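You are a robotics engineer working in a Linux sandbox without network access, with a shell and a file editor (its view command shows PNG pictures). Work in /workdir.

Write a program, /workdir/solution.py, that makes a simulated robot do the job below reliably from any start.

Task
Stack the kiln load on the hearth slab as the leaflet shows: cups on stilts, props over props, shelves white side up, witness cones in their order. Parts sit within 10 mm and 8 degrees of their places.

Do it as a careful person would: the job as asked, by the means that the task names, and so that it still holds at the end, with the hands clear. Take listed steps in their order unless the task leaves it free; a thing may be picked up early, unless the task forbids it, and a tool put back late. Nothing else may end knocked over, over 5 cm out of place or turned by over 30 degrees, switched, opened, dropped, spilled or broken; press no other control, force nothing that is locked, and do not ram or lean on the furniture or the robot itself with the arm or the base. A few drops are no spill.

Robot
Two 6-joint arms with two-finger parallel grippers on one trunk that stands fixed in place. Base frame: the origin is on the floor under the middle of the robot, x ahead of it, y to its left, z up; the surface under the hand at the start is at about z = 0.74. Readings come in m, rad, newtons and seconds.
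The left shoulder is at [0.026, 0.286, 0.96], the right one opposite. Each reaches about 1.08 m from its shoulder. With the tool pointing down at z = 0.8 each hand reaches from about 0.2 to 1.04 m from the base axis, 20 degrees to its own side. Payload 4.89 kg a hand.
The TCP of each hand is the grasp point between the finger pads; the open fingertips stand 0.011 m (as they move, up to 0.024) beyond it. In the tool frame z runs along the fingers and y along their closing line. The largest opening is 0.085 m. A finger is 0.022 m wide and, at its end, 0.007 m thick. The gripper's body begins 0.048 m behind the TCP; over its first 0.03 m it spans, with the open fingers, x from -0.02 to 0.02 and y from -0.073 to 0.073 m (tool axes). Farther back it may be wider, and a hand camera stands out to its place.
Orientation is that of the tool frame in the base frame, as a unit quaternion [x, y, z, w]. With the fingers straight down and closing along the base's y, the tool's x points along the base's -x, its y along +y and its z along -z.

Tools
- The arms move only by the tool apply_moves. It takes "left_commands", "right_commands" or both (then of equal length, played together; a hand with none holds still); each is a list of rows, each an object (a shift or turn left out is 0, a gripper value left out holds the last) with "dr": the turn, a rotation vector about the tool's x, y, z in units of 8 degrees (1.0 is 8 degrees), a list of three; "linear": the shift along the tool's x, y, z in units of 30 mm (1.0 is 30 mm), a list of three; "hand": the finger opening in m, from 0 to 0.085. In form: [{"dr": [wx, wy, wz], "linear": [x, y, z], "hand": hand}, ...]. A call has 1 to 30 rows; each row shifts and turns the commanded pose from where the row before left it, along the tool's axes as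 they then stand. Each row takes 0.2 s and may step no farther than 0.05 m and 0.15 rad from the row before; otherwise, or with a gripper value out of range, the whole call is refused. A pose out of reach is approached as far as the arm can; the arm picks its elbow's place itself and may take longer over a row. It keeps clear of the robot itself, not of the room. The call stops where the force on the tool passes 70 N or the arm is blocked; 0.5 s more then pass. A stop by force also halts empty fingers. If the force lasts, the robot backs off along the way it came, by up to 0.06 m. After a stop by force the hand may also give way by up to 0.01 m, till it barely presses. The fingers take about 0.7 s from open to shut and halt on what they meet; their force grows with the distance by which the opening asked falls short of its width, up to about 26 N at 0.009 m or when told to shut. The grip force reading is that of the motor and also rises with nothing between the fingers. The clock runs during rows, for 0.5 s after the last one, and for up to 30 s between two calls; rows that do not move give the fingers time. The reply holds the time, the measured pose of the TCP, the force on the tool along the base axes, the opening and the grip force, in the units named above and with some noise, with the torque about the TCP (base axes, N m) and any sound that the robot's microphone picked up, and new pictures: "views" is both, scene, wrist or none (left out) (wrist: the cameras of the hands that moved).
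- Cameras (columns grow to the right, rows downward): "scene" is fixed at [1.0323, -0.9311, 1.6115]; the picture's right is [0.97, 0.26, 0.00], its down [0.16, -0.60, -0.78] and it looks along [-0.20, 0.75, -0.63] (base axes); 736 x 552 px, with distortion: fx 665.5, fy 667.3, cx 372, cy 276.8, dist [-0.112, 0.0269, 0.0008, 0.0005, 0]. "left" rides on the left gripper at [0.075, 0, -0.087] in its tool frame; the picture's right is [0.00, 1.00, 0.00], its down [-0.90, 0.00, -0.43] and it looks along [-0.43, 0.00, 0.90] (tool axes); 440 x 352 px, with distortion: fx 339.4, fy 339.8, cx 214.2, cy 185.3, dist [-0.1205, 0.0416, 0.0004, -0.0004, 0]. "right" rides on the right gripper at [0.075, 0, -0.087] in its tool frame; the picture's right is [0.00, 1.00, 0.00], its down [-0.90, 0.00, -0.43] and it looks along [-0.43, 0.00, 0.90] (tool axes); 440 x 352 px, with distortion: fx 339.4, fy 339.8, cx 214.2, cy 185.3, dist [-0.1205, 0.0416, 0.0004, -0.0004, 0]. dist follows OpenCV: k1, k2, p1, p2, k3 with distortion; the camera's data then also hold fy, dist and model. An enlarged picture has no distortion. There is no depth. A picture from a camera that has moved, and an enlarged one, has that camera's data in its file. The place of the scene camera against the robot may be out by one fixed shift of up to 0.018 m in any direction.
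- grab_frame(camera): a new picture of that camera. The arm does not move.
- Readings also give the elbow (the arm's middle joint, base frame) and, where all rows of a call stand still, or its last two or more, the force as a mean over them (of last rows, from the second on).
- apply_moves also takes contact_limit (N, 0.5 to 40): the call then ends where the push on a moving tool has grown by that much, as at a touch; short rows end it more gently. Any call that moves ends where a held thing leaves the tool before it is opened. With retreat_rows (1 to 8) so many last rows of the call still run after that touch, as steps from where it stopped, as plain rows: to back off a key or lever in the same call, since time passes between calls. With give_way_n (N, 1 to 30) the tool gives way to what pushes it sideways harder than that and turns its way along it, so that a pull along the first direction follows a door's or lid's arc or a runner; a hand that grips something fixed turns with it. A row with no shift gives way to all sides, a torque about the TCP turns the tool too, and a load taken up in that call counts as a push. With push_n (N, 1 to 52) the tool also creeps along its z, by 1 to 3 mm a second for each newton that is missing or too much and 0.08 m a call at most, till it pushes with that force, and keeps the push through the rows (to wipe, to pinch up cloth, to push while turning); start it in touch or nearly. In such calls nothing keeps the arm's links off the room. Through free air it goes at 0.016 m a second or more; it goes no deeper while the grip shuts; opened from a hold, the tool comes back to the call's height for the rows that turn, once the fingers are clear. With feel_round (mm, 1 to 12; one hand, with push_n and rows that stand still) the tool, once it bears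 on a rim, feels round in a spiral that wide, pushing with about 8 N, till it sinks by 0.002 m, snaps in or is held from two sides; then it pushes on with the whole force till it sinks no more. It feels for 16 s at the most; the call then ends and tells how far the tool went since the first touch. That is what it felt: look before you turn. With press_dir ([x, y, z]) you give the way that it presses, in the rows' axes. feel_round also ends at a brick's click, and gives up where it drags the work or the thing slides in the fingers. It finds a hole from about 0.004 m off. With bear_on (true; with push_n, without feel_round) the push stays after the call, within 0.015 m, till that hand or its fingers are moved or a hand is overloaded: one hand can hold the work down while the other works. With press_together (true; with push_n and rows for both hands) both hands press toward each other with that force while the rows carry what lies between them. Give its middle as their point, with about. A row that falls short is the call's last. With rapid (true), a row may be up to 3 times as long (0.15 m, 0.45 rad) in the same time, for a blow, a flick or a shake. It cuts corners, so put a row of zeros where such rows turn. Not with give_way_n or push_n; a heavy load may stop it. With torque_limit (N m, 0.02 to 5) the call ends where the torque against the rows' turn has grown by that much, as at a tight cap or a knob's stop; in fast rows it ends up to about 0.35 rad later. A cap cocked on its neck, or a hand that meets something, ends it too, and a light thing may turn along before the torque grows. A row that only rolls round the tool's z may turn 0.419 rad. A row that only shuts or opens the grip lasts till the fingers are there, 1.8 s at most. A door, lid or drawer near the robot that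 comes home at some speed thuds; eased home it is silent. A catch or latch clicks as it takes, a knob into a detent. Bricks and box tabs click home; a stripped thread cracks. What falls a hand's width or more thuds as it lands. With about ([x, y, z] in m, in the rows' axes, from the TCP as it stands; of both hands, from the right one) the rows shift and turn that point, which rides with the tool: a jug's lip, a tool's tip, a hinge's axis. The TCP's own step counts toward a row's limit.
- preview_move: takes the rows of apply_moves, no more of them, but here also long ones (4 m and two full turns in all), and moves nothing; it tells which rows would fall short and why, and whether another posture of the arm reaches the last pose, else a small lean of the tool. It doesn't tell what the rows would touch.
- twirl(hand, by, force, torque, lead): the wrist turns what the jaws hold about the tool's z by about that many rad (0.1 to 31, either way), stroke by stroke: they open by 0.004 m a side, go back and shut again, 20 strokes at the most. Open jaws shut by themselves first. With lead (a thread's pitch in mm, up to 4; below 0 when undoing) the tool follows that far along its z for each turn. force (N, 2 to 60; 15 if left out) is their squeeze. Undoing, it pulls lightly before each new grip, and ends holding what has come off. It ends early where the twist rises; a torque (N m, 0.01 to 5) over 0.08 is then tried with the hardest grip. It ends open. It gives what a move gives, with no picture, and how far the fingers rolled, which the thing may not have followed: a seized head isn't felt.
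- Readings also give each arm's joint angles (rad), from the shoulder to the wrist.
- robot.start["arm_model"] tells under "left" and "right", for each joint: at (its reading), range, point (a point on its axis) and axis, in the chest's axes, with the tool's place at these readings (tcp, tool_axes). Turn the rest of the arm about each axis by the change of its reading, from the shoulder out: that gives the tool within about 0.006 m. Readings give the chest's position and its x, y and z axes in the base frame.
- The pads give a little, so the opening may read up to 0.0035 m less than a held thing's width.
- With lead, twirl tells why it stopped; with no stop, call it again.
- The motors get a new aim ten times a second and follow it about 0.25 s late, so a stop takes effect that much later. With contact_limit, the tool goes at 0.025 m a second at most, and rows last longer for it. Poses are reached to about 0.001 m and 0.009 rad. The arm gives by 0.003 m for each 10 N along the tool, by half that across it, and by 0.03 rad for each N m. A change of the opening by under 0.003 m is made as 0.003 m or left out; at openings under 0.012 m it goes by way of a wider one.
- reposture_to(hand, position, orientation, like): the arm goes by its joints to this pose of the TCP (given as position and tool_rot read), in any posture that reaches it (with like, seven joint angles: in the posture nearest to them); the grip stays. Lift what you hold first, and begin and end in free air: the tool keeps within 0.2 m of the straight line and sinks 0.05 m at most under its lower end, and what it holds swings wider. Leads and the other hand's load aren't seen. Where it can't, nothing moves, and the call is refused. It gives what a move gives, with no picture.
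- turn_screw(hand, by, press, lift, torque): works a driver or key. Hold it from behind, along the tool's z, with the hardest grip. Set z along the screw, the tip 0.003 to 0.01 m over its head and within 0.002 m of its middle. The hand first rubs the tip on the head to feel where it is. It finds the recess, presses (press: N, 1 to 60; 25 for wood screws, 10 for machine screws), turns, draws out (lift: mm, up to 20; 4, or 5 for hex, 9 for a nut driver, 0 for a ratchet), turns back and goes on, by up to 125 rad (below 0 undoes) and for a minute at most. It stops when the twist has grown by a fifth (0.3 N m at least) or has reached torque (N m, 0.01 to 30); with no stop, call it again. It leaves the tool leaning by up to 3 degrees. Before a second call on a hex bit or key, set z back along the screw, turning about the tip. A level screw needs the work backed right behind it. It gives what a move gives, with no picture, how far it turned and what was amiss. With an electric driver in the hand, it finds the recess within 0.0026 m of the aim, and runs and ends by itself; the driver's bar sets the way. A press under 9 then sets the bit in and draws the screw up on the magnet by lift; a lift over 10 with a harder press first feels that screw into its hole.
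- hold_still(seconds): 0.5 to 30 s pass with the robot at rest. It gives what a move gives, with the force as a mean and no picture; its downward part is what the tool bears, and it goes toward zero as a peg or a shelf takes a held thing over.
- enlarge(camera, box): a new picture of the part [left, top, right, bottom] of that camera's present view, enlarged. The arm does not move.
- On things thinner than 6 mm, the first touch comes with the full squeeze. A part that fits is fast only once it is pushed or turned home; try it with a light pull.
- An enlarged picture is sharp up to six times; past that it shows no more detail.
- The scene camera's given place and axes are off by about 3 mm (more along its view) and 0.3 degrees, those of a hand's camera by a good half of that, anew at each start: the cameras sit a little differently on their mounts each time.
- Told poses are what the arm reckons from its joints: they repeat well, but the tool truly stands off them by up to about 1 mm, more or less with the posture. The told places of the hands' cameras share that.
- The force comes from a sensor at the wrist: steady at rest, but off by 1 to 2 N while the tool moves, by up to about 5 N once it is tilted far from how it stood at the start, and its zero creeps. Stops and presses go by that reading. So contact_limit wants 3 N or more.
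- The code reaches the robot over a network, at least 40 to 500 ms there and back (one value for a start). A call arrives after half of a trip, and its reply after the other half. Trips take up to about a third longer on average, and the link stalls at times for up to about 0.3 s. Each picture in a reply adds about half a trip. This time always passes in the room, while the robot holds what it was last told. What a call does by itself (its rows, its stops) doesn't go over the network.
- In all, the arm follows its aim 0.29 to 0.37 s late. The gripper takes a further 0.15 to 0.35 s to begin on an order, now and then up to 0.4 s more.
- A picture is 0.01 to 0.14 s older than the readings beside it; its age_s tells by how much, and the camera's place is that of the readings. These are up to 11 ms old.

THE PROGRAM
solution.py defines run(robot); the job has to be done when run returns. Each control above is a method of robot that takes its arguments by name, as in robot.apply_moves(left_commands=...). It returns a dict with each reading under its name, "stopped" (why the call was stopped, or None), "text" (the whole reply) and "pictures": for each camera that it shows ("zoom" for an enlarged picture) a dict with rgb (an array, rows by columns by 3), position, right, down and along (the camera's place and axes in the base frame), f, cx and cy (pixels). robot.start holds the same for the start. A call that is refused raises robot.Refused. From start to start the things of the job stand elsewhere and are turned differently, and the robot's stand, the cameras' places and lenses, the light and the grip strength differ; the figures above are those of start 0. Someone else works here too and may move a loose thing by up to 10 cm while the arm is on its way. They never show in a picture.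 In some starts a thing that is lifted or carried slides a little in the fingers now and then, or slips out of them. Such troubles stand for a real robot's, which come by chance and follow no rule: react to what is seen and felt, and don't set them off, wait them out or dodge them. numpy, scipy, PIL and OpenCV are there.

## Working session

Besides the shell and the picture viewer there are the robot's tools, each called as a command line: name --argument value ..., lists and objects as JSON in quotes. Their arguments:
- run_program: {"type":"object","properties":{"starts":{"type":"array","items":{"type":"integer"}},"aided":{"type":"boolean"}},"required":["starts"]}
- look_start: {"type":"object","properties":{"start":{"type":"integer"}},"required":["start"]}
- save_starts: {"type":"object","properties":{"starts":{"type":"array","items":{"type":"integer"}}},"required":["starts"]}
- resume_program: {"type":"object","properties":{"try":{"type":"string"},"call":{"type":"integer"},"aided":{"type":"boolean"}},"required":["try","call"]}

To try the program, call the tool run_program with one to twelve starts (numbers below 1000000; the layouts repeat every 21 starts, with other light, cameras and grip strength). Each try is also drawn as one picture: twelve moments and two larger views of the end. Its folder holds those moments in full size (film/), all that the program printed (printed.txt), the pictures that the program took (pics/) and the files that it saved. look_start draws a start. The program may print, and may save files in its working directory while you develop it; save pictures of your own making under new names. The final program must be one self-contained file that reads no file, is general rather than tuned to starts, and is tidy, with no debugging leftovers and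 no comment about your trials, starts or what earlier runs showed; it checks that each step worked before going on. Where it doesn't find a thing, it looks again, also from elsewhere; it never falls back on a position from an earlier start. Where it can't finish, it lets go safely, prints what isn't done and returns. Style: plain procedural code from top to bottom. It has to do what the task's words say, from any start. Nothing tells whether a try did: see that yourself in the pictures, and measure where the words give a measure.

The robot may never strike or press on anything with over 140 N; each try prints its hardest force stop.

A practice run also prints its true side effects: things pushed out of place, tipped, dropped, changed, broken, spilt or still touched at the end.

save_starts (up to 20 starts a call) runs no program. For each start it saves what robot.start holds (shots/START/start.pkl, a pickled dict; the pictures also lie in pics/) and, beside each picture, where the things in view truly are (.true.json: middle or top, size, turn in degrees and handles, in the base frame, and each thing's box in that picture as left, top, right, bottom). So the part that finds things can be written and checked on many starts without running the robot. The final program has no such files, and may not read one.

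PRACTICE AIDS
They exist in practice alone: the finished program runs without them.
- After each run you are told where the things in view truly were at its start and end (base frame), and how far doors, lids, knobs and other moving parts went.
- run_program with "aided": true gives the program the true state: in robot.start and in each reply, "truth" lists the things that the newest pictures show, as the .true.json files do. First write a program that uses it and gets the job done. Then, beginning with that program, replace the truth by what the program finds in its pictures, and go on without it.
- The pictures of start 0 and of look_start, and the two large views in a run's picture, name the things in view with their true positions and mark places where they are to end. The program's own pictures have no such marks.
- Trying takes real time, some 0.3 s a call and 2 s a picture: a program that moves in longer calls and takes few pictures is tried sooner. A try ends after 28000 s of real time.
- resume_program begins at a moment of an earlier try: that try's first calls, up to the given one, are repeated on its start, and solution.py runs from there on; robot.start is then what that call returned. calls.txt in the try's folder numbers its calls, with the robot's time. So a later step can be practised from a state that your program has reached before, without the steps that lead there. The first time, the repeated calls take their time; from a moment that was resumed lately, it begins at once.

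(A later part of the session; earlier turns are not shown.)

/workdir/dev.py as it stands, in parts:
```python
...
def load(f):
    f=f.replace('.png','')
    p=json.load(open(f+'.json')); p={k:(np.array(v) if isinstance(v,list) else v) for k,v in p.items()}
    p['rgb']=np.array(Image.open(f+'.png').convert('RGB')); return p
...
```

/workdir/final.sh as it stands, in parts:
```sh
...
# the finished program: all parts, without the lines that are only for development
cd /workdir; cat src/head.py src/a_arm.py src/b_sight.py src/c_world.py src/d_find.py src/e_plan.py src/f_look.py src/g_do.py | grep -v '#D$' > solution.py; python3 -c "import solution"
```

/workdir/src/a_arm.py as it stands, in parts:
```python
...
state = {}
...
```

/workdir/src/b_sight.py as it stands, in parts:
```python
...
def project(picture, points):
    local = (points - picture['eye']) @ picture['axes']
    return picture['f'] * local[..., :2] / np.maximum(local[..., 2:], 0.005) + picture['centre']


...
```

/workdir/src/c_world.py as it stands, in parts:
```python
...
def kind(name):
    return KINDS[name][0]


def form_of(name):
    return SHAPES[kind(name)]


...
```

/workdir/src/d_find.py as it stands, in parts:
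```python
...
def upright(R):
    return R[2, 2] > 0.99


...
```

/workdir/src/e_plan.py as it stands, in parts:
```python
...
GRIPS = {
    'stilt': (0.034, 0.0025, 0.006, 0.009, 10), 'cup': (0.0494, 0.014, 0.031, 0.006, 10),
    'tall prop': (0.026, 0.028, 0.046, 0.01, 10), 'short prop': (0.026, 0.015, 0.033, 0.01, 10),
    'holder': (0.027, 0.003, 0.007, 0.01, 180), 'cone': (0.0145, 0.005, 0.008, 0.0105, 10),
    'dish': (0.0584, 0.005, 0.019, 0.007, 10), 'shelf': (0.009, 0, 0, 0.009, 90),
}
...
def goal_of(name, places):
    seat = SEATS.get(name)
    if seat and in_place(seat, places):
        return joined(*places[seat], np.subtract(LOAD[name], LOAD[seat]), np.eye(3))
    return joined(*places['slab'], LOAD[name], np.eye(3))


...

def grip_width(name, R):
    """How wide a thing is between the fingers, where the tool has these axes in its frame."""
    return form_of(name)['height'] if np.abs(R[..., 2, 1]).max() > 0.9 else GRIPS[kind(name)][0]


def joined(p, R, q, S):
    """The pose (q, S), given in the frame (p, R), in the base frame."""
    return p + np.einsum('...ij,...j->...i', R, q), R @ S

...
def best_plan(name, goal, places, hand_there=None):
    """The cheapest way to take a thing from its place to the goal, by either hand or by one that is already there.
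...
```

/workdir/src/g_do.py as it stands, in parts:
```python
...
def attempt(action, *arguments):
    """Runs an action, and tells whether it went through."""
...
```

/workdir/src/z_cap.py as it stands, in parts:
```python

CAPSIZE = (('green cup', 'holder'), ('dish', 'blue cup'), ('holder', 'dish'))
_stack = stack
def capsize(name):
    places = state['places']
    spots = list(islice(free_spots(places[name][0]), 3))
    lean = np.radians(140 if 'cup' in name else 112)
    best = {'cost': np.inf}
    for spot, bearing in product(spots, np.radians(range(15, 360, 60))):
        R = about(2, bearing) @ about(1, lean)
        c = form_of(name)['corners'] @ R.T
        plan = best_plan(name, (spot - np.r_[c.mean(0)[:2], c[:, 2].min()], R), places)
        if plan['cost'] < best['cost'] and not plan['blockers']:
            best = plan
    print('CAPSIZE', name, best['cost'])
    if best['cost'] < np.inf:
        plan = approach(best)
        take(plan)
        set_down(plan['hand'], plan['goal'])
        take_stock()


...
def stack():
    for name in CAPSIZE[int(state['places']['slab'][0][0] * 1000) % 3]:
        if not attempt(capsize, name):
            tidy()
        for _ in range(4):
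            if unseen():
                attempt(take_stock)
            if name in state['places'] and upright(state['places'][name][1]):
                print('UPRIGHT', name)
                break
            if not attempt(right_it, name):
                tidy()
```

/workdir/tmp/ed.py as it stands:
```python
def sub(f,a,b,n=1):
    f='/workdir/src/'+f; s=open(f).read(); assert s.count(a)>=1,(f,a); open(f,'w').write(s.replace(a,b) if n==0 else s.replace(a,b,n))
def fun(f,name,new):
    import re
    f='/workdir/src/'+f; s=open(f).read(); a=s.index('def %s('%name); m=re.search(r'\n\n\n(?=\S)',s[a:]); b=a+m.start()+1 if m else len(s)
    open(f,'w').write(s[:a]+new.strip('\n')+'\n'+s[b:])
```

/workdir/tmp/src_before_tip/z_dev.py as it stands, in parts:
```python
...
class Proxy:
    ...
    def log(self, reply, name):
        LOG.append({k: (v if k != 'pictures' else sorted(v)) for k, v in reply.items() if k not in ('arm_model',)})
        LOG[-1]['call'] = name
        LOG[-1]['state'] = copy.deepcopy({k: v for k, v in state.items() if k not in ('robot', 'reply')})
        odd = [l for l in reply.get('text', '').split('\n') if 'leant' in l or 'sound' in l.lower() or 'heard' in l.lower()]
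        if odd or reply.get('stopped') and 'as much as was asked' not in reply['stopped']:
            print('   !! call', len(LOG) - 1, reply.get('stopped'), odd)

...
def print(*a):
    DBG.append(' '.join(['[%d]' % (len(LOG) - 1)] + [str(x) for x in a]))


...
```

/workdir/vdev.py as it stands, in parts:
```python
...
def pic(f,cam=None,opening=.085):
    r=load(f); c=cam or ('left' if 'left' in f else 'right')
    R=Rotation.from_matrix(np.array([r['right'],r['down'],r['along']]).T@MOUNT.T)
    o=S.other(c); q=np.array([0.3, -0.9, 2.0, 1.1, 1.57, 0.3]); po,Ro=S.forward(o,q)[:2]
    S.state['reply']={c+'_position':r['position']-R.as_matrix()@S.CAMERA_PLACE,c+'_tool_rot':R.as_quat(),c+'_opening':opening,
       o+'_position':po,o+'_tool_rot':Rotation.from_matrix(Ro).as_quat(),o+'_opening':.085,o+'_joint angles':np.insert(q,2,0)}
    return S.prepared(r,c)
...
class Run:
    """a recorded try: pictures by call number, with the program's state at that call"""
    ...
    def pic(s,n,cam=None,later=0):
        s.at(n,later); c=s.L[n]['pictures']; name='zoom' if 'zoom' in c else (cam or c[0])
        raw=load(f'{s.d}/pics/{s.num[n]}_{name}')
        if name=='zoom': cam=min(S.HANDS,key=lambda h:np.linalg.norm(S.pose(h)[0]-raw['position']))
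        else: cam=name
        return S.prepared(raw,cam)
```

run_program --starts '[312,313,314,315,316,317]' --aided true

```text
start 312: the program ran to its end; ended at 326 s after 75 calls; force stops 0; side effects: none; picture: runs/059_start312/film.png
truly, at the start (base frame, m): hearth slab middle [0.848, -0.005, 0.755], turned -36.0 degrees; tall kiln prop middle [0.713, 0.177, 0.772], turned 155.0 degrees; short kiln prop middle [0.775, -0.125, 0.765], turned 138.0 degrees; tall kiln prop middle [0.759, 0.152, 0.772], turned 101.0 degrees; short kiln prop middle [0.804, 0.32, 0.765], turned 143.0 degrees; tall kiln prop middle [0.74, 0.083, 0.772], turned 117.0 degrees; short kiln prop middle [0.624, 0.015, 0.765], turned 160.0 degrees; kiln stilt middle [0.584, -0.061, 0.746], turned -137.0 degrees; chalky espresso cup middle [0.684, 0.309, 0.761], turned -24.0 degrees; kiln stilt middle [0.47, 0.129, 0.746], turned 140.0 degrees; chalky espresso cup middle [0.616, 0.205, 0.761], turned -152.0 degrees; kiln shelf middle [1.051, -0.164, 0.826], turned 135.0 degrees; kiln shelf middle [1.093, -0.189, 0.826], turned 135.0 degrees; cone holder middle [0.816, -0.26, 0.746], turned -28.0 degrees; witness cone middle [0.782, -0.192, 0.76], turned 85.0 degrees; witness cone middle [0.686, -0.144, 0.76], turned 135.0 degrees
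truly, at the end (base frame, m): hearth slab middle [0.848, -0.005, 0.755], turned -36.0 degrees; tall kiln prop middle [0.713, 0.177, 0.772], turned 155.0 degrees; short kiln prop middle [0.775, -0.125, 0.765], turned 138.0 degrees; tall kiln prop middle [0.759, 0.152, 0.772], turned 101.0 degrees; short kiln prop middle [0.804, 0.32, 0.765], turned 143.0 degrees; tall kiln prop middle [0.74, 0.083, 0.772], turned 117.0 degrees; short kiln prop middle [0.624, 0.015, 0.765], turned 160.0 degrees; kiln stilt middle [0.584, -0.061, 0.746], turned -137.0 degrees; chalky espresso cup middle [0.684, 0.309, 0.761], turned -24.0 degrees; kiln stilt middle [0.47, 0.129, 0.746], turned 140.0 degrees; chalky espresso cup middle [0.616, 0.205, 0.761], turned -152.0 degrees; kiln shelf middle [1.051, -0.164, 0.826], turned 135.0 degrees; kiln shelf middle [1.093, -0.189, 0.826], turned 135.0 degrees; cone holder middle [0.728, -0.509, 0.746], turned -105.0 degrees; witness cone middle [0.782, -0.192, 0.76], turned 85.0 degrees; witness cone middle [0.686, -0.144, 0.76], turned 135.0 degrees
 cup, green cup, first tall prop, second tall prop, third tall prop, first shelf, holder, yellow cone, pink cone, purple cone, first short prop, second short prop, third short prop, second shelf, dish

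start 313: the program ran to its end; ended at 389 s after 92 calls; force stops 0; side effects: none; picture: runs/059_start313/film.png
truly, at the start (base frame, m): hearth slab middle [0.812, 0.042, 0.755], turned -41.0 degrees; tall kiln prop middle [0.603, 0.268, 0.772], turned 61.0 degrees; short kiln prop middle [0.665, -0.173, 0.765], turned 110.0 degrees; tall kiln prop middle [0.619, 0.013, 0.772], turned 48.0 degrees; short kiln prop middle [0.679, 0.236, 0.765], turned 98.0 degrees; tall kiln prop middle [0.669, 0.114, 0.772], turned -153.0 degrees; short kiln prop middle [0.838, 0.375, 0.765], turned 94.0 degrees; kiln stilt middle [0.73, 0.156, 0.746], turned 52.0 degrees; chalky espresso cup middle [0.599, 0.154, 0.761], turned -16.0 degrees; kiln stilt middle [0.506, 0.057, 0.746], turned -30.0 degrees; chalky espresso cup middle [0.5, 0.196, 0.761], turned -106.0 degrees; kiln shelf middle [1.004, -0.132, 0.826], turned 135.0 degrees; kiln shelf middle [1.038, -0.165, 0.826], turned 135.0 degrees; cone holder middle [0.779, -0.208, 0.746], turned 107.0 degrees; witness cone middle [0.706, -0.101, 0.76], turned 143.0 degrees; witness cone middle [0.566, 0.011, 0.76], turned -136.0 degrees
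truly, at the end (base frame, m): hearth slab middle [0.812, 0.042, 0.755], turned -41.0 degrees; tall kiln prop middle [0.603, 0.268, 0.772], turned 61.0 degrees; short kiln prop middle [0.665, -0.173, 0.765], turned 110.0 degrees; tall kiln prop middle [0.619, 0.013, 0.772], turned 48.0 degrees; short kiln prop middle [0.679, 0.236, 0.765], turned 98.0 degrees; tall kiln prop middle [0.669, 0.114, 0.772], turned -153.0 degrees; short kiln prop middle [0.838, 0.375, 0.765], turned 94.0 degrees; kiln stilt middle [0.73, 0.156, 0.746], turned 52.0 degrees; chalky espresso cup middle [0.599, 0.154, 0.761], turned -16.0 degrees; kiln stilt middle [0.506, 0.057, 0.746], turned -30.0 degrees; chalky espresso cup middle [0.458, -0.23, 0.761], turned -89.0 degrees; kiln shelf middle [1.004, -0.132, 0.826], turned 135.0 degrees; kiln shelf middle [1.038, -0.165, 0.826], turned 135.0 degrees; cone holder middle [0.632, -0.352, 0.746], turned 135.0 degrees; witness cone middle [0.706, -0.101, 0.76], turned 143.0 degrees; witness cone middle [0.566, 0.011, 0.76], turned -136.0 degrees
 cup, green cup, first tall prop, second tall prop, third tall prop, first shelf, holder, yellow cone, pink cone, purple cone, first short prop, second short prop, third short prop, second shelf, dish

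start 314: the program ran to its end; ended at 202 s after 40 calls; force stops 0; side effects: none; picture: runs/059_start314/film.png
truly, at the start (base frame, m): hearth slab middle [0.804, 0.035, 0.755], turned -38.0 degrees; tall kiln prop middle [0.697, 0.235, 0.772], turned -61.0 degrees; short kiln prop middle [0.508, 0.185, 0.765], turned 135.0 degrees; tall kiln prop middle [0.745, 0.192, 0.772], turned 130.0 degrees; short kiln prop middle [0.658, -0.014, 0.765], turned 160.0 degrees; tall kiln prop middle [0.764, 0.389, 0.772], turned -29.0 degrees; short kiln prop middle [0.609, 0.347, 0.765], turned 75.0 degrees; kiln stilt middle [0.493, 0.087, 0.746], turned -2.0 degrees; chalky espresso cup middle [0.526, -0.009, 0.761], turned 94.0 degrees; kiln stilt middle [0.584, 0.075, 0.746], turned 73.0 degrees; chalky espresso cup middle [0.683, -0.119, 0.761], turned -87.0 degrees; kiln shelf middle [1.02, -0.111, 0.826], turned 135.0 degrees; kiln shelf middle [1.056, -0.143, 0.826], turned 135.0 degrees; cone holder middle [0.583, 0.225, 0.746], turned 75.0 degrees; witness cone middle [0.811, -0.239, 0.76], turned 51.0 degrees; witness cone middle [0.599, -0.102, 0.76], turned -4.0 degrees
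truly, at the end (base frame, m): hearth slab middle [0.804, 0.035, 0.755], turned -38.0 degrees; tall kiln prop middle [0.697, 0.235, 0.772], turned -61.0 degrees; short kiln prop middle [0.508, 0.185, 0.765], turned 135.0 degrees; tall kiln prop middle [0.745, 0.192, 0.772], turned 130.0 degrees; short kiln prop middle [0.658, -0.014, 0.765], turned 160.0 degrees; short kiln prop middle [0.609, 0.347, 0.765], turned 75.0 degrees; kiln stilt middle [0.493, 0.087, 0.746], turned -2.0 degrees; chalky espresso cup middle [0.526, -0.009, 0.761], turned 94.0 degrees; kiln stilt middle [0.584, 0.075, 0.746], turned 73.0 degrees; chalky espresso cup middle [0.683, -0.119, 0.761], turned -87.0 degrees; kiln shelf middle [1.02, -0.111, 0.826], turned 135.0 degrees; kiln shelf middle [1.056, -0.143, 0.826], turned 135.0 degrees; cone holder middle [0.583, 0.225, 0.746], turned 75.0 degrees; witness cone middle [0.811, -0.239, 0.76], turned 51.0 degrees; witness cone middle [0.599, -0.102, 0.76], turned -4.0 degrees; witness cone middle [0.672, 0.112, 0.76], turned 67.0 degrees
 cup, green cup, first tall prop, second tall prop, third tall prop, first shelf, holder, yellow cone, pink cone, purple cone, first short prop, second short prop, third short prop, second shelf, dish

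start 315: the program ran to its end; ended at 1125 s after 230 calls; force stops 0; side effects: ks cup1 broken; picture: runs/059_start315/film.png
truly, at the start (base frame, m): hearth slab middle [0.806, 0.039, 0.755], turned -46.0 degrees; tall kiln prop middle [0.677, 0.266, 0.772], turned 133.0 degrees; short kiln prop middle [0.731, 0.203, 0.765], turned 157.0 degrees; tall kiln prop middle [0.745, 0.379, 0.772], turned 122.0 degrees; short kiln prop middle [0.671, 0.178, 0.765], turned 41.0 degrees; tall kiln prop middle [0.566, 0.27, 0.772], turned 167.0 degrees; short kiln prop middle [0.673, -0.029, 0.765], turned 67.0 degrees; kiln stilt middle [0.627, 0.126, 0.746], turned -160.0 degrees; chalky espresso cup middle [0.648, 0.346, 0.761], turned 104.0 degrees; kiln stilt middle [0.539, 0.092, 0.746], turned 114.0 degrees; chalky espresso cup middle [0.744, -0.095, 0.761], turned -66.0 degrees; kiln shelf middle [0.994, -0.11, 0.826], turned 135.0 degrees; kiln shelf middle [1.028, -0.144, 0.826], turned 135.0 degrees; cone holder middle [0.572, -0.092, 0.746], turned 107.0 degrees; witness cone middle [0.936, -0.315, 0.76], turned 172.0 degrees; witness cone middle [0.832, -0.219, 0.76], turned -96.0 degrees
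truly, at the end (base frame, m): hearth slab middle [0.806, 0.039, 0.755], turned -46.0 degrees; tall kiln prop middle [0.677, 0.266, 0.772], turned 133.0 degrees; short kiln prop middle [0.731, 0.203, 0.765], turned 157.0 degrees; tall kiln prop middle [0.745, 0.379, 0.772], turned 122.0 degrees; short kiln prop middle [0.671, 0.178, 0.765], turned 41.0 degrees; tall kiln prop middle [0.566, 0.27, 0.772], turned 167.0 degrees; short kiln prop middle [0.673, -0.029, 0.765], turned 67.0 degrees; kiln stilt middle [0.627, 0.126, 0.746], turned -160.0 degrees; chalky espresso cup middle [0.648, 0.346, 0.761], turned 104.0 degrees; kiln stilt middle [0.539, 0.092, 0.746], turned 114.0 degrees; chalky espresso cup middle [12.305, -6.768, -59.994], turned -45.0 degrees; kiln shelf middle [0.994, -0.11, 0.826], turned 135.0 degrees; kiln shelf middle [1.028, -0.144, 0.826], turned 135.0 degrees; cone holder middle [0.487, -0.273, 0.746], turned -105.0 degrees; witness cone middle [0.936, -0.315, 0.76], turned 172.0 degrees; witness cone middle [0.832, -0.219, 0.76], turned -96.0 degrees
[49] Trouble: the green cup has left the fingers
[76] Trouble: 'green cup'
[76] CRASH Traceback (most recent call last):
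  File "solution.py", line 2095, in attempt
    action(*argument
[101] Trouble: 'green cup'
 cup, green cup, first tall prop, second tall prop, third tall prop, first shelf, holder, yellow cone, pink cone, purple cone, first short prop, second short prop, third short prop, second shelf, dish

start 316: the program ran to its end; ended at 266 s after 59 calls; force stops 0; side effects: none; picture: runs/059_start316/film.png
truly, at the start (base frame, m): hearth slab middle [0.808, 0.07, 0.755], turned -44.0 degrees; tall kiln prop middle [0.558, -0.005, 0.772], turned -55.0 degrees; short kiln prop middle [0.755, 0.332, 0.765], turned -37.0 degrees; tall kiln prop middle [0.705, 0.229, 0.772], turned -94.0 degrees; short kiln prop middle [0.674, 0.111, 0.765], turned 48.0 degrees; tall kiln prop middle [0.554, 0.084, 0.772], turned 84.0 degrees; short kiln prop middle [0.475, 0.166, 0.765], turned -167.0 degrees; kiln stilt middle [0.525, 0.203, 0.746], turned 1.0 degrees; chalky espresso cup middle [0.581, -0.083, 0.761], turned -105.0 degrees; kiln stilt middle [0.655, 0.17, 0.746], turned -57.0 degrees; chalky espresso cup middle [0.674, 0.322, 0.761], turned -97.0 degrees; kiln shelf middle [1.001, -0.109, 0.826], turned 135.0 degrees; kiln shelf middle [1.036, -0.142, 0.826], turned 135.0 degrees; cone holder middle [0.753, -0.081, 0.746], turned -81.0 degrees; witness cone middle [0.742, -0.249, 0.76], turned -102.0 degrees; witness cone middle [0.872, -0.108, 0.76], turned -25.0 degrees
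truly, at the end (base frame, m): hearth slab middle [0.808, 0.07, 0.755], turned -44.0 degrees; tall kiln prop middle [0.558, -0.005, 0.772], turned -55.0 degrees; short kiln prop middle [0.755, 0.332, 0.765], turned -37.0 degrees; tall kiln prop middle [0.705, 0.229, 0.772], turned -94.0 degrees; short kiln prop middle [0.674, 0.111, 0.765], turned 48.0 degrees; tall kiln prop middle [0.554, 0.084, 0.772], turned 84.0 degrees; short kiln prop middle [0.475, 0.166, 0.765], turned -167.0 degrees; kiln stilt middle [0.525, 0.203, 0.746], turned 1.0 degrees; chalky espresso cup middle [0.581, -0.083, 0.761], turned -105.0 degrees; kiln stilt middle [0.655, 0.17, 0.746], turned -57.0 degrees; chalky espresso cup middle [0.674, 0.322, 0.761], turned -97.0 degrees; kiln shelf middle [1.001, -0.109, 0.826], turned 135.0 degrees; kiln shelf middle [1.036, -0.142, 0.826], turned 135.0 degrees; cone holder middle [0.663, -0.38, 0.746], turned -45.0 degrees; witness cone middle [0.742, -0.249, 0.76], turned -102.0 degrees; witness cone middle [0.872, -0.108, 0.76], turned -25.0 degrees
 cup, green cup, first tall prop, second tall prop, third tall prop, first shelf, holder, yellow cone, pink cone, purple cone, first short prop, second short prop, third short prop, second shelf, dish

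start 317: the program ran to its end; ended at 332 s after 72 calls; force stops 0; side effects: none; picture: runs/059_start317/film.png
truly, at the start (base frame, m): hearth slab middle [0.806, 0.028, 0.755], turned -45.0 degrees; tall kiln prop middle [0.622, 0.166, 0.772], turned 143.0 degrees; short kiln prop middle [0.526, 0.031, 0.765], turned 160.0 degrees; tall kiln prop middle [0.569, 0.065, 0.772], turned 151.0 degrees; short kiln prop middle [0.586, 0.006, 0.765], turned 112.0 degrees; tall kiln prop middle [0.745, 0.164, 0.772], turned -58.0 degrees; kiln stilt middle [0.707, -0.126, 0.746], turned -7.0 degrees; chalky espresso cup middle [0.661, 0.079, 0.761], turned -151.0 degrees; kiln stilt middle [0.616, 0.251, 0.746], turned 117.0 degrees; chalky espresso cup middle [0.552, 0.193, 0.761], turned 72.0 degrees; kiln shelf middle [1.043, -0.117, 0.826], turned 135.0 degrees; kiln shelf middle [1.08, -0.147, 0.826], turned 135.0 degrees; cone holder middle [0.644, -0.044, 0.746], turned -138.0 degrees; witness cone middle [0.882, -0.083, 0.76], turned -79.0 degrees; witness cone middle [0.962, -0.28, 0.76], turned 108.0 degrees; witness cone middle [0.768, -0.152, 0.76], turned 14.0 degrees
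truly, at the end (base frame, m): hearth slab middle [0.806, 0.028, 0.755], turned -45.0 degrees; tall kiln prop middle [0.622, 0.166, 0.772], turned 143.0 degrees; short kiln prop middle [0.526, 0.031, 0.765], turned 160.0 degrees; tall kiln prop middle [0.569, 0.065, 0.772], turned 151.0 degrees; short kiln prop middle [0.586, 0.006, 0.765], turned 112.0 degrees; tall kiln prop middle [0.745, 0.164, 0.772], turned -58.0 degrees; kiln stilt middle [0.707, -0.126, 0.746], turned -7.0 degrees; chalky espresso cup middle [0.574, -0.346, 0.761], turned 158.0 degrees; kiln stilt middle [0.616, 0.251, 0.746], turned 117.0 degrees; chalky espresso cup middle [0.552, 0.193, 0.761], turned 72.0 degrees; kiln shelf middle [1.043, -0.117, 0.826], turned 135.0 degrees; kiln shelf middle [1.08, -0.147, 0.826], turned 135.0 degrees; cone holder middle [0.644, -0.044, 0.746], turned -138.0 degrees; witness cone middle [0.882, -0.083, 0.76], turned -79.0 degrees; witness cone middle [0.962, -0.28, 0.76], turned 108.0 degrees; witness cone middle [0.768, -0.152, 0.76], turned 14.0 degrees
 cup, green cup, first tall prop, second tall prop, third tall prop, first shelf, holder, yellow cone, pink cone, purple cone, first short prop, second short prop, third short prop, second shelf, dish
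```

```bash
cd /workdir; for s in 312 313 314 316 317; do echo == $s; grep -v "^\[.*Not done\|looked\|again\| grip" runs/059_start$s/dbg.txt | cut -c1-150; done; echo == 315; grep -v "^ \|looked\|again" runs/059_start315/dbg.txt | cut -c1-150 | head -50
```

```text
== 312
[22] CAPSIZE holder 0.8945303885898218
[24]   look 0.81 [ 1.5 -0.1  0. ] [-0.  -0.   0.6]
[30]   held 0.84 False [ 0.6  0.4 -1.1] [-0.   0.1 -0. ] open 27.2
[33]   down -2.7 [-0.4 -0.2] [-1.  -2.1  1.3]
[39]    check second short prop 0.97 0.44 [ 1.5  3.9 -0. ]
[39]    check dish 0.85 0.67 [ 3.5  2.5 -0. ]
[39]    found holder 0.76 [ 642.3 -427.4  746.3] tilt 180
[39] RIGHT holder right 0.8545487372619777 goal lean 68 cpu 62
[42]   look 0.90 [ 0.3 -0.8  0. ] [-0.   0.   0.1]
[48]   held 0.85 False [ 0.5  0.4 -0.9] [0.  0.2 0. ] open 27.2
[51]   down 1.1 [-0.4 -0. ] [-0.9 -1.7  0.8]
[57]    check yellow cone 0.95 0.64 [2.1 3.  0. ]
[57]    check pink cone 0.92 1.00 [1.1 3.  0. ]
[57]    check dish 0.86 0.58 [1.8 5.8 0. ]
[57]    found holder 0.90 [ 728.1 -509.5  746.3] tilt 0
[57] UPRIGHT holder
[57] CAPSIZE dish 0.7861078452244527
[58]   look 0.67 [ 2.9 -0.7  0. ] [0. 0. 0.]
[64]   held 0.66 False [-0.4  0.2 -0.4] [-0.   0.4  0. ] open 57.5
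[67]   down -2.0 [ 0.1 -0.1] [-0.5 -2.4  1.6]
[73]    check slab 0.83 0.62 [ 3.  -0.8 -0. ]
[73]    found dish 0.82 [ 528.  -209.1  750.7] tilt 0
[73] UPRIGHT dish
[75] cpu 96.2
== 313
[22] CAPSIZE green cup 4.617044873082686
[24]   look 0.81 [0.6 0.6 0. ] [ 0. -0.  0.]
[30]   held 0.74 False [-1.1  1.  -0.9] [0.  1.4 0. ] open 49.6
[33]   down -0.5 [0.2 0.5] [-0.7 -0.1 -2.4]
[40]    check third tall prop 0.87 0.46 [3.7 0.8 0. ]
[40]    found green cup 0.71 [316.7 -67.2 761. ] tilt 180
[40] RIGHT green cup right 1.5832358308021524 goal lean 40 cpu 93
[41]   look 0.80 [ 0.5 -0.6  0. ] [-0.  -0.   0.6]
[47]   held 0.89 False [-1.1  1.4 -0.1] [-0.  -1.6 -0. ] open 46.0
[50]   down -0.6 [-0.4 -0.4] [2.  6.6 1.9]
[56]    check blue cup 0.94 0.64 [2.7 3.3 0. ]
[56]    check yellow cone 0.95 1.00 [4.3 1.7 0. ]
[56]    found green cup 0.85 [ 457.6 -228.4  761. ] tilt 0
[56] UPRIGHT green cup
[56] CAPSIZE holder 1.125629216075818
[58]   look 0.58 [-1.1  2.6  0. ] [ 0.   0.  -1.2]
[64]   held 0.75 False [ 2.2 -0.6 -1.7] [-0.  -0.4 -0. ] open 26.8
[67]   down -4.5 [ 0.2 -1. ] [2.3 6.5 2.3]
[73]    check pink cone 0.96 0.47 [-1.   4.5  0. ]
[73]    found holder 0.80 [ 697.5 -402.3  746.3] tilt 180
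[73] RIGHT holder right 1.094319122149334 goal lean 68 cpu 112
[75]   look 0.79 [-0.1  0.7  0. ] [-0.   0.  -0.1]
[81]   held 0.92 True [3.1 0.8 1.4] [ 0.  -1.6  0. ] open 26.8
[84]   down -0.8 [-0.9 -0.5] [-0.7  7.4  4.4]
[90]    check second tall prop 0.95 1.00 [ 0.7  3.8 -0. ]
[90]    check pink cone 0.90 1.00 [-0.5  4.1  0. ]
[90]    found holder 0.92 [ 631.6 -350.3  746.3] tilt 0
[90] UPRIGHT holder
[92] cpu 123.1
== 314
[22] CAPSIZE holder inf
[22] UPRIGHT holder
[22] CAPSIZE dish 1.4126618318746225
[23]   look 0.70 [2.4 2.7 0. ] [-0.  0.  0.]
[29]   held 0.72 False [ 1.2 -0.3  0.3] [-0.  0.  0.] open 56.4
[32]   down -3.7 [-0.   0.1] [ 0.4 -1.3 -1.7]
[38]    check first short prop 0.86 0.75 [0.8 3.7 0. ]
[38]    found dish 0.79 [ 745.  -337.3  750.7] tilt 0
[38] UPRIGHT dish
[40] cpu 72.6
== 316
[22] CAPSIZE green cup inf
[22] UPRIGHT green cup
[22] CAPSIZE holder 1.4544292358372726
[24]   look 0.92 [-0.4  0.2  0. ] [-0.  -0.  -0.5]
[30]   held 0.85 False [-1.2  0.2 -0.3] [ 0.   1.2 -0. ] open 26.7
[33]   down -2.0 [-0.6 -0.2] [-0.5  2.4  2.4]
[39]    check pink cone 0.81 1.00 [3.5 1.9 0. ]
[39]    check first short prop 0.91 0.75 [ 2.4  3.2 -0. ]
[39]    found holder 0.80 [ 542.3 -303.   746.3] tilt 180
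[39] RIGHT holder right 1.0943196034267682 goal lean 68 cpu 74
[42]   look 0.82 [-0.8 -1.6  0. ] [-0.  -0.   0.1]
[48]   held 0.91 False [ 0.8 -0.5 -1.8] [-0.1 -0.2 -0. ] open 26.7
[51]   down -3.1 [0.6 0.6] [-2.7  0.8  3.6]
[57]    check pink cone 0.87 1.00 [3.9 4.3 0. ]
[57]    found holder 0.91 [ 663.1 -379.2  746.3] tilt 0
[57] UPRIGHT holder
[59] cpu 85.2
== 317
[22] CAPSIZE dish 2.2824752928941257
[23]   look 0.72 [2.1 3.2 0. ] [-0.  0. -0.]
[29]   held 0.73 False [ 0.5 -0.5 -0.7] [-0.  -0.3  0. ] open 57.7
[32]   down -4.5 [0.3 0.5] [ 0.2 -1.1  1.8]
[38]    found dish 0.83 [ 708.5 -330.8  750.7] tilt 0
[38] UPRIGHT dish
[38] CAPSIZE blue cup 3.21797277251057
[39]   look 0.80 [0.9 0.1 0. ] [ 0.  0. -0.]
[45]   held 0.76 False [ 0.2  0.4 -0. ] [0.  1.8 0. ] open 48.0
[48]   down 0.0 [ 0.1 -0.1] [-0.4 -0.9  0.5]
[54]    found blue cup 0.78 [ 424.1 -189.   761. ] tilt 180
[54] RIGHT blue cup right 1.4385256734265386 goal lean 40 cpu 113
[55]   look 0.89 [ 0.4 -0.3  0. ] [-0.  -0.  -0.6]
[61]   held 0.84 False [-1.1  0.5  0. ] [-0.  -1.1 -0. ] open 45.9
[64]   down -0.1 [-0.   0.7] [-0.2 -1.4  2.2]
[70]    found blue cup 0.90 [ 573.9 -345.2  761. ] tilt 0
[70] UPRIGHT blue cup
[72] cpu 120.0
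== 315
[22] CAPSIZE green cup 1.450292537418243
[23]   look 0.85 [1.3 0.4 0. ] [ 0. -0. -0.]
[26]   grip 47.2 12.8 [-0.4 -0.8 -0. ]
[29]   held 0.71 False [-0.3  1.1 -0.8] [0. 1. 0.] open 47.2
[32]   down 0.9 [-0.1 -0. ] [-0.4  0.1  2.9]
[38]    check slab 0.81 0.63 [ 2.8 -1.6 -0. ]
[38]    check yellow cone 0.84 1.00 [ 5.9 -0.5  0. ]
[38]    check pink cone 0.86 1.00 [ 4.  -0.7  0. ]
[38]    check purple cone 0.85 1.00 [7.4 0.7 0. ]
[38]    check first short prop 0.84 1.00 [ 1.6 -3.  -0. ]
[38]    check dish 0.84 0.57 [ 5.1 -0.5  0. ]
[38]    found green cup 0.66 [ 545.  -327.3  761. ] tilt 180
[38] RIGHT green cup right 1.406697054917954 goal lean 40 cpu 81
[40]   look 0.81 [ 0.6 -0.1  0. ] [-0.   0.  -0.1]
[43]   grip 45.1 6.2 [0.6 0.3 0.2]
[46]   held 0.88 False [-1.   0.8  0.2] [ 0.  -0.7  0. ] open 45.1
[49] Trouble: the green cup has left the fingers
[52]    !! call 52 None ['heard: crash, thud']
[54]    check yellow cone 0.93 1.00 [-3.6  1.1 -0. ]
[54]    check pink cone 0.83 1.00 [2.8 1.5 0. ]
[54]    check purple cone 0.75 0.93 [-4.3  1.5  0. ]
[54]    check first short prop 0.87 0.63 [ 3.5  0.1 -0. ]
[68]    check yellow cone 0.88 1.00 [-5.8  0.9  0. ]
[68]    check purple cone 0.79 1.00 [-7.4 -0.5  0. ]
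[76] Trouble: 'green cup'
[76] CRASH Traceback (most recent call last):
KeyError: 'green cup'

[85]    check pink cone 0.88 1.00 [3.  2.4 0. ]
[101] Trouble: 'green cup'
[101] CRASH Traceback (most recent call last):
KeyError: 'green cup'

[110]    check pink cone 0.86 1.00 [2.4 2.  0. ]
[126] Trouble: 'green cup'
[126] CRASH Traceback (most recent call last):
KeyError: 'green cup'

[126] CAPSIZE holder 1.0943197876056936
[128]   look 0.73 [0.7 1.2 0. ] [ 0.   0.  -0.1]
[131]   grip 26.9 36.8 [-0.3  0.4  0.1]
[134]   held 0.83 False [ 1.5  0.8 -1. ] [0.  0.4 0. ] open 26.9
[137]   down -3.6 [1.7 0.7] [ 0.7 -1.  -1.2]
[143]    found holder 0.80 [ 460.  -131.   746.3] tilt 180
[149]    check pink cone 0.86 1.00 [3.2 2.5 0. ]
[168]    check first short prop 0.86 0.63 [ 3.3  0.5 -0. ]
[174]    check pink cone 0.85 1.00 [ 2.8  2.4 -0. ]
[190] RIGHT holder right 1.0860430200084867 goal lean 68 cpu 332
[192]   look 0.87 [0.4 0.3 0. ] [ 0.  -0.  -0.1]
[195]   grip 26.9 38.1 [-0.2 -0.6  0.8]
```

```bash
cd /workdir; cat > tmp/tip3.py <<'E'
from vdev import *
ims=[]
for d,n,name in (('059_start312',73,'dish'),('059_start314',38,'dish'),('059_start317',38,'dish'),('059_start317',70,'blue cup'),('059_start313',56,'green cup'),('059_start316',57,'holder')):
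    r=Run(d); P=r.pic(n,'right',later=1); p,R=S.state['places'][name]
    u,v=S.project(P,p+0.01*S.UP).astype(int); im=np.pad(P['rgb'].astype(np.uint8),((60,60),(60,60),(0,0)))[v:v+120,u:u+120]
    ims.append(cv2.resize(im,(240,240),interpolation=cv2.INTER_CUBIC))
Image.fromarray(np.vstack([np.hstack(ims[:3]),np.hstack(ims[3:])])).save('tmp/m.png')
E
python3 -c "exec(open('tmp/tip3.py').read())"; grep -h -A3 "cup right\|cup left" runs/05[46]_*/dbg.txt | grep " grip" | awk '{print $3,$4}' | sort | awk 'NR%4==1' | tr '\n' ';'; sed -n '/^\[4[0-9]\]/p' runs/059_start315/dbg.txt; python3 - <<'E'
import pickle
L=pickle.load(open('/workdir/runs/059_start315/log.pkl','rb'))
for n in range(42,54): print(n,L[n]['call'],L[n].get('right_opening'),L[n].get('right_grip_force'),L[n].get('right_position'),L[n].get('right_force'),L[n].get('stopped'))
E
```

```text
47.1 9.4;47.3 8.2;47.7 11.2;48.0 13.8;48.1 16.1;48.3 23.8;48.6 21.3;48.8 25.6;49.1 11.7;49.2 16.1;49.2 23.8;49.3 18.7;49.5 20.8;[40]   look 0.81 [ 0.6 -0.1  0. ] [-0.   0.  -0.1]
[41]   again 0.81 [ 0.  -0.2  0. ]
[43]   grip 45.1 6.2 [0.6 0.3 0.2]
[46]   held 0.88 False [-1.   0.8  0.2] [ 0.  -0.7  0. ] open 45.1
[49] Trouble: the green cup has left the fingers
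42 apply_moves 0.0632 0.0 [0.5452, -0.3321, 0.7734] [-1.1, -0.4, 2.9] None
43 apply_moves 0.0451 6.2 [0.5451, -0.3321, 0.7734] [-1.0, -0.3, 2.8] None
44 apply_moves 0.0451 5.3 [0.5449, -0.3321, 0.7933] [-0.5, -0.3, 0.7] None
45 apply_moves 0.0451 5.7 [0.6304, -0.3922, 0.8083] [-1.0, 1.0, 1.8] None
46 apply_moves 0.0451 5.9 [0.6485, -0.4071, 0.8037] [-1.3, 0.7, 1.6] None
47 apply_moves 0.0451 6.3 [0.6476, -0.4073, 0.8037] [-0.7, -0.8, 1.4] None
48 apply_moves 0.0451 5.7 [0.6474, -0.4071, 0.7665] [-0.5, 0.7, 2.7] None
49 apply_moves 0.0448 5.1 [0.6475, -0.4071, 0.7629] [-0.5, 0.0, 1.9] stopped in row 6 (right hand): the force on the tool changed by as much as was asked; the commanded pose now lies on the row's line, as far along as the tool got
50 apply_moves 0.0448 4.8 [0.6349, -0.4536, 0.7764] [-0.4, 0.1, 2.0] None
51 apply_moves 0.0448 5.2 [0.6347, -0.4529, 0.8565] [-0.9, 0.2, 1.5] None
52 apply_moves 0.0851 0.1 [0.5718, -0.4836, 1.0034] [-0.3, -0.1, 0.1] None
53 apply_moves 0.0851 0.0 [0.556, -0.3562, 1.0027] [0.0, 0.0, -0.6] None
```

View /workdir/tmp/m.png

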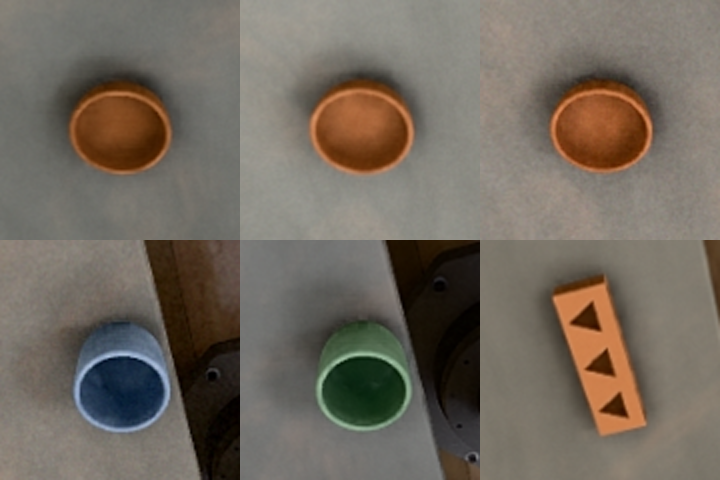

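```bash
cd /workdir; python3 - <<'E'
exec(open('tmp/ed.py').read())
fun('e_plan.py','grip_width','''
def grip_width(name, R):
    """How wide a thing is between the fingers, where the tool has these axes in its frame.
    Cups and the dish narrow toward their feet."""
    if np.abs(R[..., 2, 1]).max() > 0.9:
        return form_of(name)['height']
    return GRIPS[kind(name)][0] - 0.0025 * (kind(name) in ('cup', 'dish') and R[..., 2, 2].min() > 0)
''')
sub('z_cap.py',"(('green cup', 'holder'), ('dish', 'blue cup'), ('holder', 'dish'))","(('green cup', 'dish'), ('dish', 'blue cup'), ('second stilt', 'dish'))")
sub('z_cap.py',"140 if 'cup' in name else 112","140 if 'cup' in name else 126 if name == 'dish' else 112")
sub('z_cap.py','''            if name in state['places'] and upright(state['places'][name][1]):''','''            if name not in state['places']:
                return
            if 'stilt' in name and upright(state['places'][name][1]):
                attempt(approach, best_plan(name, goal_of(name, state['places']), state['places']))
                attempt(get_clear)
            if name in state['places'] and upright(state['places'][name][1]):''')
E
./mk.sh z_dev z_cap
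```

```text
(no output)
```

run_program --starts '[312,313,315,317,318]' --aided true

```text
start 312: the program ran to its end; ended at 480 s after 109 calls; force stops 0; side effects: none; picture: runs/060_start312/film.png
truly, at the start (base frame, m): hearth slab middle [0.848, -0.005, 0.755], turned -36.0 degrees; tall kiln prop middle [0.713, 0.177, 0.772], turned 155.0 degrees; short kiln prop middle [0.775, -0.125, 0.765], turned 138.0 degrees; tall kiln prop middle [0.759, 0.152, 0.772], turned 101.0 degrees; short kiln prop middle [0.804, 0.32, 0.765], turned 143.0 degrees; tall kiln prop middle [0.74, 0.083, 0.772], turned 117.0 degrees; short kiln prop middle [0.624, 0.015, 0.765], turned 160.0 degrees; kiln stilt middle [0.584, -0.061, 0.746], turned -137.0 degrees; chalky espresso cup middle [0.684, 0.309, 0.761], turned -24.0 degrees; kiln stilt middle [0.47, 0.129, 0.746], turned 140.0 degrees; chalky espresso cup middle [0.616, 0.205, 0.761], turned -152.0 degrees; kiln shelf middle [1.051, -0.164, 0.826], turned 135.0 degrees; kiln shelf middle [1.093, -0.189, 0.826], turned 135.0 degrees; cone holder middle [0.816, -0.26, 0.746], turned -28.0 degrees; witness cone middle [0.782, -0.192, 0.76], turned 85.0 degrees; witness cone middle [0.686, -0.144, 0.76], turned 135.0 degrees
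truly, at the end (base frame, m): hearth slab middle [0.848, -0.005, 0.755], turned -36.0 degrees; tall kiln prop middle [0.713, 0.177, 0.772], turned 155.0 degrees; short kiln prop middle [0.775, -0.125, 0.765], turned 138.0 degrees; tall kiln prop middle [0.759, 0.152, 0.772], turned 101.0 degrees; short kiln prop middle [0.804, 0.32, 0.765], turned 143.0 degrees; tall kiln prop middle [0.74, 0.083, 0.772], turned 117.0 degrees; short kiln prop middle [0.624, 0.015, 0.765], turned 160.0 degrees; kiln stilt middle [0.584, -0.061, 0.746], turned -137.0 degrees; chalky espresso cup middle [0.684, 0.309, 0.761], turned -24.0 degrees; kiln stilt middle [0.42, -0.138, 0.746], turned -21.0 degrees; chalky espresso cup middle [0.616, 0.205, 0.761], turned -152.0 degrees; kiln shelf middle [1.051, -0.164, 0.826], turned 135.0 degrees; kiln shelf middle [1.093, -0.189, 0.826], turned 135.0 degrees; cone holder middle [0.816, -0.26, 0.746], turned -28.0 degrees; witness cone middle [0.782, -0.192, 0.76], turned 85.0 degrees; witness cone middle [0.686, -0.144, 0.76], turned 135.0 degrees
[45] Trouble: the way to the second stilt is not free
[87] Trouble: a move was stopped: stopped in row 19 (right hand): the held thing left the tool; the commanded 
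 cup, green cup, first tall prop, second tall prop, third tall prop, first shelf, holder, yellow cone, pink cone, purple cone, first short prop, second short prop, third short prop, second shelf, dish

start 313: the program ran to its end; ended at 278 s after 58 calls; force stops 0; side effects: none; picture: runs/060_start313/film.png
truly, at the start (base frame, m): hearth slab middle [0.812, 0.042, 0.755], turned -41.0 degrees; tall kiln prop middle [0.603, 0.268, 0.772], turned 61.0 degrees; short kiln prop middle [0.665, -0.173, 0.765], turned 110.0 degrees; tall kiln prop middle [0.619, 0.013, 0.772], turned 48.0 degrees; short kiln prop middle [0.679, 0.236, 0.765], turned 98.0 degrees; tall kiln prop middle [0.669, 0.114, 0.772], turned -153.0 degrees; short kiln prop middle [0.838, 0.375, 0.765], turned 94.0 degrees; kiln stilt middle [0.73, 0.156, 0.746], turned 52.0 degrees; chalky espresso cup middle [0.599, 0.154, 0.761], turned -16.0 degrees; kiln stilt middle [0.506, 0.057, 0.746], turned -30.0 degrees; chalky espresso cup middle [0.5, 0.196, 0.761], turned -106.0 degrees; kiln shelf middle [1.004, -0.132, 0.826], turned 135.0 degrees; kiln shelf middle [1.038, -0.165, 0.826], turned 135.0 degrees; cone holder middle [0.779, -0.208, 0.746], turned 107.0 degrees; witness cone middle [0.706, -0.101, 0.76], turned 143.0 degrees; witness cone middle [0.566, 0.011, 0.76], turned -136.0 degrees
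truly, at the end (base frame, m): hearth slab middle [0.812, 0.042, 0.755], turned -41.0 degrees; tall kiln prop middle [0.603, 0.268, 0.772], turned 61.0 degrees; short kiln prop middle [0.665, -0.173, 0.765], turned 110.0 degrees; tall kiln prop middle [0.619, 0.013, 0.772], turned 48.0 degrees; short kiln prop middle [0.679, 0.236, 0.765], turned 98.0 degrees; tall kiln prop middle [0.669, 0.114, 0.772], turned -153.0 degrees; short kiln prop middle [0.838, 0.375, 0.765], turned 94.0 degrees; kiln stilt middle [0.73, 0.156, 0.746], turned 52.0 degrees; chalky espresso cup middle [0.599, 0.154, 0.761], turned -16.0 degrees; kiln stilt middle [0.506, 0.057, 0.746], turned -30.0 degrees; chalky espresso cup middle [0.464, -0.231, 0.761], turned -79.0 degrees; kiln shelf middle [1.004, -0.132, 0.826], turned 135.0 degrees; kiln shelf middle [1.038, -0.165, 0.826], turned 135.0 degrees; cone holder middle [0.779, -0.208, 0.746], turned 107.0 degrees; witness cone middle [0.706, -0.101, 0.76], turned 143.0 degrees; witness cone middle [0.566, 0.011, 0.76], turned -136.0 degrees
 cup, green cup, first tall prop, second tall prop, third tall prop, first shelf, holder, yellow cone, pink cone, purple cone, first short prop, second short prop, third short prop, second shelf, dish

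start 315: the program ran to its end; ended at 127 s after 24 calls; force stops 0; side effects: none; picture: runs/060_start315/film.png
truly, at the start (base frame, m): hearth slab middle [0.806, 0.039, 0.755], turned -46.0 degrees; tall kiln prop middle [0.677, 0.266, 0.772], turned 133.0 degrees; short kiln prop middle [0.731, 0.203, 0.765], turned 157.0 degrees; tall kiln prop middle [0.745, 0.379, 0.772], turned 122.0 degrees; short kiln prop middle [0.671, 0.178, 0.765], turned 41.0 degrees; tall kiln prop middle [0.566, 0.27, 0.772], turned 167.0 degrees; short kiln prop middle [0.673, -0.029, 0.765], turned 67.0 degrees; kiln stilt middle [0.627, 0.126, 0.746], turned -160.0 degrees; chalky espresso cup middle [0.648, 0.346, 0.761], turned 104.0 degrees; kiln stilt middle [0.539, 0.092, 0.746], turned 114.0 degrees; chalky espresso cup middle [0.744, -0.095, 0.761], turned -66.0 degrees; kiln shelf middle [0.994, -0.11, 0.826], turned 135.0 degrees; kiln shelf middle [1.028, -0.144, 0.826], turned 135.0 degrees; cone holder middle [0.572, -0.092, 0.746], turned 107.0 degrees; witness cone middle [0.936, -0.315, 0.76], turned 172.0 degrees; witness cone middle [0.832, -0.219, 0.76], turned -96.0 degrees
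truly, at the end (base frame, m): hearth slab middle [0.806, 0.039, 0.755], turned -46.0 degrees; tall kiln prop middle [0.677, 0.266, 0.772], turned 133.0 degrees; short kiln prop middle [0.731, 0.203, 0.765], turned 157.0 degrees; tall kiln prop middle [0.745, 0.379, 0.772], turned 122.0 degrees; short kiln prop middle [0.671, 0.178, 0.765], turned 41.0 degrees; tall kiln prop middle [0.566, 0.27, 0.772], turned 167.0 degrees; short kiln prop middle [0.673, -0.029, 0.765], turned 67.0 degrees; kiln stilt middle [0.627, 0.126, 0.746], turned -160.0 degrees; chalky espresso cup middle [0.648, 0.346, 0.761], turned 104.0 degrees; kiln stilt middle [0.539, 0.092, 0.746], turned 114.0 degrees; chalky espresso cup middle [0.744, -0.095, 0.761], turned -66.0 degrees; kiln shelf middle [0.994, -0.11, 0.826], turned 135.0 degrees; kiln shelf middle [1.028, -0.144, 0.826], turned 135.0 degrees; cone holder middle [0.572, -0.092, 0.746], turned 107.0 degrees; witness cone middle [0.936, -0.315, 0.76], turned 172.0 degrees; witness cone middle [0.832, -0.219, 0.76], turned -96.0 degrees
 cup, green cup, first tall prop, second tall prop, third tall prop, first shelf, holder, yellow cone, pink cone, purple cone, first short prop, second short prop, third short prop, second shelf, dish

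start 317: the program ran to its end; ended at 253 s after 56 calls; force stops 0; side effects: none; picture: runs/060_start317/film.png
truly, at the start (base frame, m): hearth slab middle [0.806, 0.028, 0.755], turned -45.0 degrees; tall kiln prop middle [0.622, 0.166, 0.772], turned 143.0 degrees; short kiln prop middle [0.526, 0.031, 0.765], turned 160.0 degrees; tall kiln prop middle [0.569, 0.065, 0.772], turned 151.0 degrees; short kiln prop middle [0.586, 0.006, 0.765], turned 112.0 degrees; tall kiln prop middle [0.745, 0.164, 0.772], turned -58.0 degrees; kiln stilt middle [0.707, -0.126, 0.746], turned -7.0 degrees; chalky espresso cup middle [0.661, 0.079, 0.761], turned -151.0 degrees; kiln stilt middle [0.616, 0.251, 0.746], turned 117.0 degrees; chalky espresso cup middle [0.552, 0.193, 0.761], turned 72.0 degrees; kiln shelf middle [1.043, -0.117, 0.826], turned 135.0 degrees; kiln shelf middle [1.08, -0.147, 0.826], turned 135.0 degrees; cone holder middle [0.644, -0.044, 0.746], turned -138.0 degrees; witness cone middle [0.882, -0.083, 0.76], turned -79.0 degrees; witness cone middle [0.962, -0.28, 0.76], turned 108.0 degrees; witness cone middle [0.768, -0.152, 0.76], turned 14.0 degrees
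truly, at the end (base frame, m): hearth slab middle [0.806, 0.028, 0.755], turned -45.0 degrees; tall kiln prop middle [0.622, 0.166, 0.772], turned 143.0 degrees; short kiln prop middle [0.526, 0.031, 0.765], turned 160.0 degrees; tall kiln prop middle [0.569, 0.065, 0.772], turned 151.0 degrees; short kiln prop middle [0.586, 0.006, 0.765], turned 112.0 degrees; tall kiln prop middle [0.745, 0.164, 0.772], turned -58.0 degrees; kiln stilt middle [0.707, -0.126, 0.746], turned -7.0 degrees; chalky espresso cup middle [0.324, -0.084, 0.761], turned 150.0 degrees; kiln stilt middle [0.616, 0.251, 0.746], turned 117.0 degrees; chalky espresso cup middle [0.552, 0.193, 0.761], turned 72.0 degrees; kiln shelf middle [1.043, -0.117, 0.826], turned 135.0 degrees; kiln shelf middle [1.08, -0.147, 0.826], turned 135.0 degrees; cone holder middle [0.644, -0.044, 0.746], turned -138.0 degrees; witness cone middle [0.882, -0.083, 0.76], turned -79.0 degrees; witness cone middle [0.962, -0.28, 0.76], turned 108.0 degrees; witness cone middle [0.768, -0.152, 0.76], turned 14.0 degrees
 cup, green cup, first tall prop, second tall prop, third tall prop, first shelf, holder, yellow cone, pink cone, purple cone, first short prop, second short prop, third short prop, second shelf, dish

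start 318: the program ran to its end; ended at 421 s after 88 calls; force stops 0; side effects: none; picture: runs/060_start318/film.png
truly, at the start (base frame, m): hearth slab middle [0.778, 0.062, 0.755], turned -50.0 degrees; tall kiln prop middle [0.771, -0.18, 0.772], turned -128.0 degrees; short kiln prop middle [0.738, 0.236, 0.765], turned -29.0 degrees; tall kiln prop middle [0.531, 0.185, 0.772], turned 127.0 degrees; short kiln prop middle [0.552, -0.038, 0.765], turned -147.0 degrees; tall kiln prop middle [0.662, 0.297, 0.772], turned -83.0 degrees; short kiln prop middle [0.632, 0.197, 0.765], turned -107.0 degrees; kiln stilt middle [0.747, 0.336, 0.746], turned 34.0 degrees; chalky espresso cup middle [0.572, 0.046, 0.761], turned 17.0 degrees; kiln stilt middle [0.45, 0.062, 0.746], turned 84.0 degrees; chalky espresso cup middle [0.567, 0.244, 0.761], turned -97.0 degrees; kiln shelf middle [0.999, -0.14, 0.826], turned 0.0 degrees; kiln shelf middle [1.025, -0.181, 0.826], turned 0.0 degrees; cone holder middle [0.682, -0.103, 0.746], turned -120.0 degrees; witness cone middle [0.878, -0.069, 0.76], turned 161.0 degrees; witness cone middle [0.93, -0.039, 0.76], turned -172.0 degrees
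truly, at the end (base frame, m): hearth slab middle [0.778, 0.062, 0.755], turned -50.0 degrees; tall kiln prop middle [0.771, -0.18, 0.772], turned -128.0 degrees; short kiln prop middle [0.738, 0.236, 0.765], turned -29.0 degrees; tall kiln prop middle [0.531, 0.185, 0.772], turned 127.0 degrees; short kiln prop middle [0.552, -0.038, 0.765], turned -147.0 degrees; tall kiln prop middle [0.662, 0.297, 0.772], turned -83.0 degrees; short kiln prop middle [0.632, 0.197, 0.765], turned -107.0 degrees; kiln stilt middle [0.747, 0.336, 0.746], turned 34.0 degrees; chalky espresso cup middle [0.572, 0.046, 0.761], turned 17.0 degrees; kiln stilt middle [0.45, 0.062, 0.746], turned 84.0 degrees; chalky espresso cup middle [0.572, -0.346, 0.761], turned 24.0 degrees; kiln shelf middle [0.999, -0.14, 0.826], turned 0.0 degrees; kiln shelf middle [1.025, -0.181, 0.826], turned 0.0 degrees; cone holder middle [0.682, -0.103, 0.746], turned -120.0 degrees; witness cone middle [0.878, -0.069, 0.76], turned 161.0 degrees; witness cone middle [0.93, -0.039, 0.76], turned -172.0 degrees
 cup, green cup, first tall prop, second tall prop, third tall prop, first shelf, holder, yellow cone, pink cone, purple cone, first short prop, second short prop, third short prop, second shelf, dish
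```

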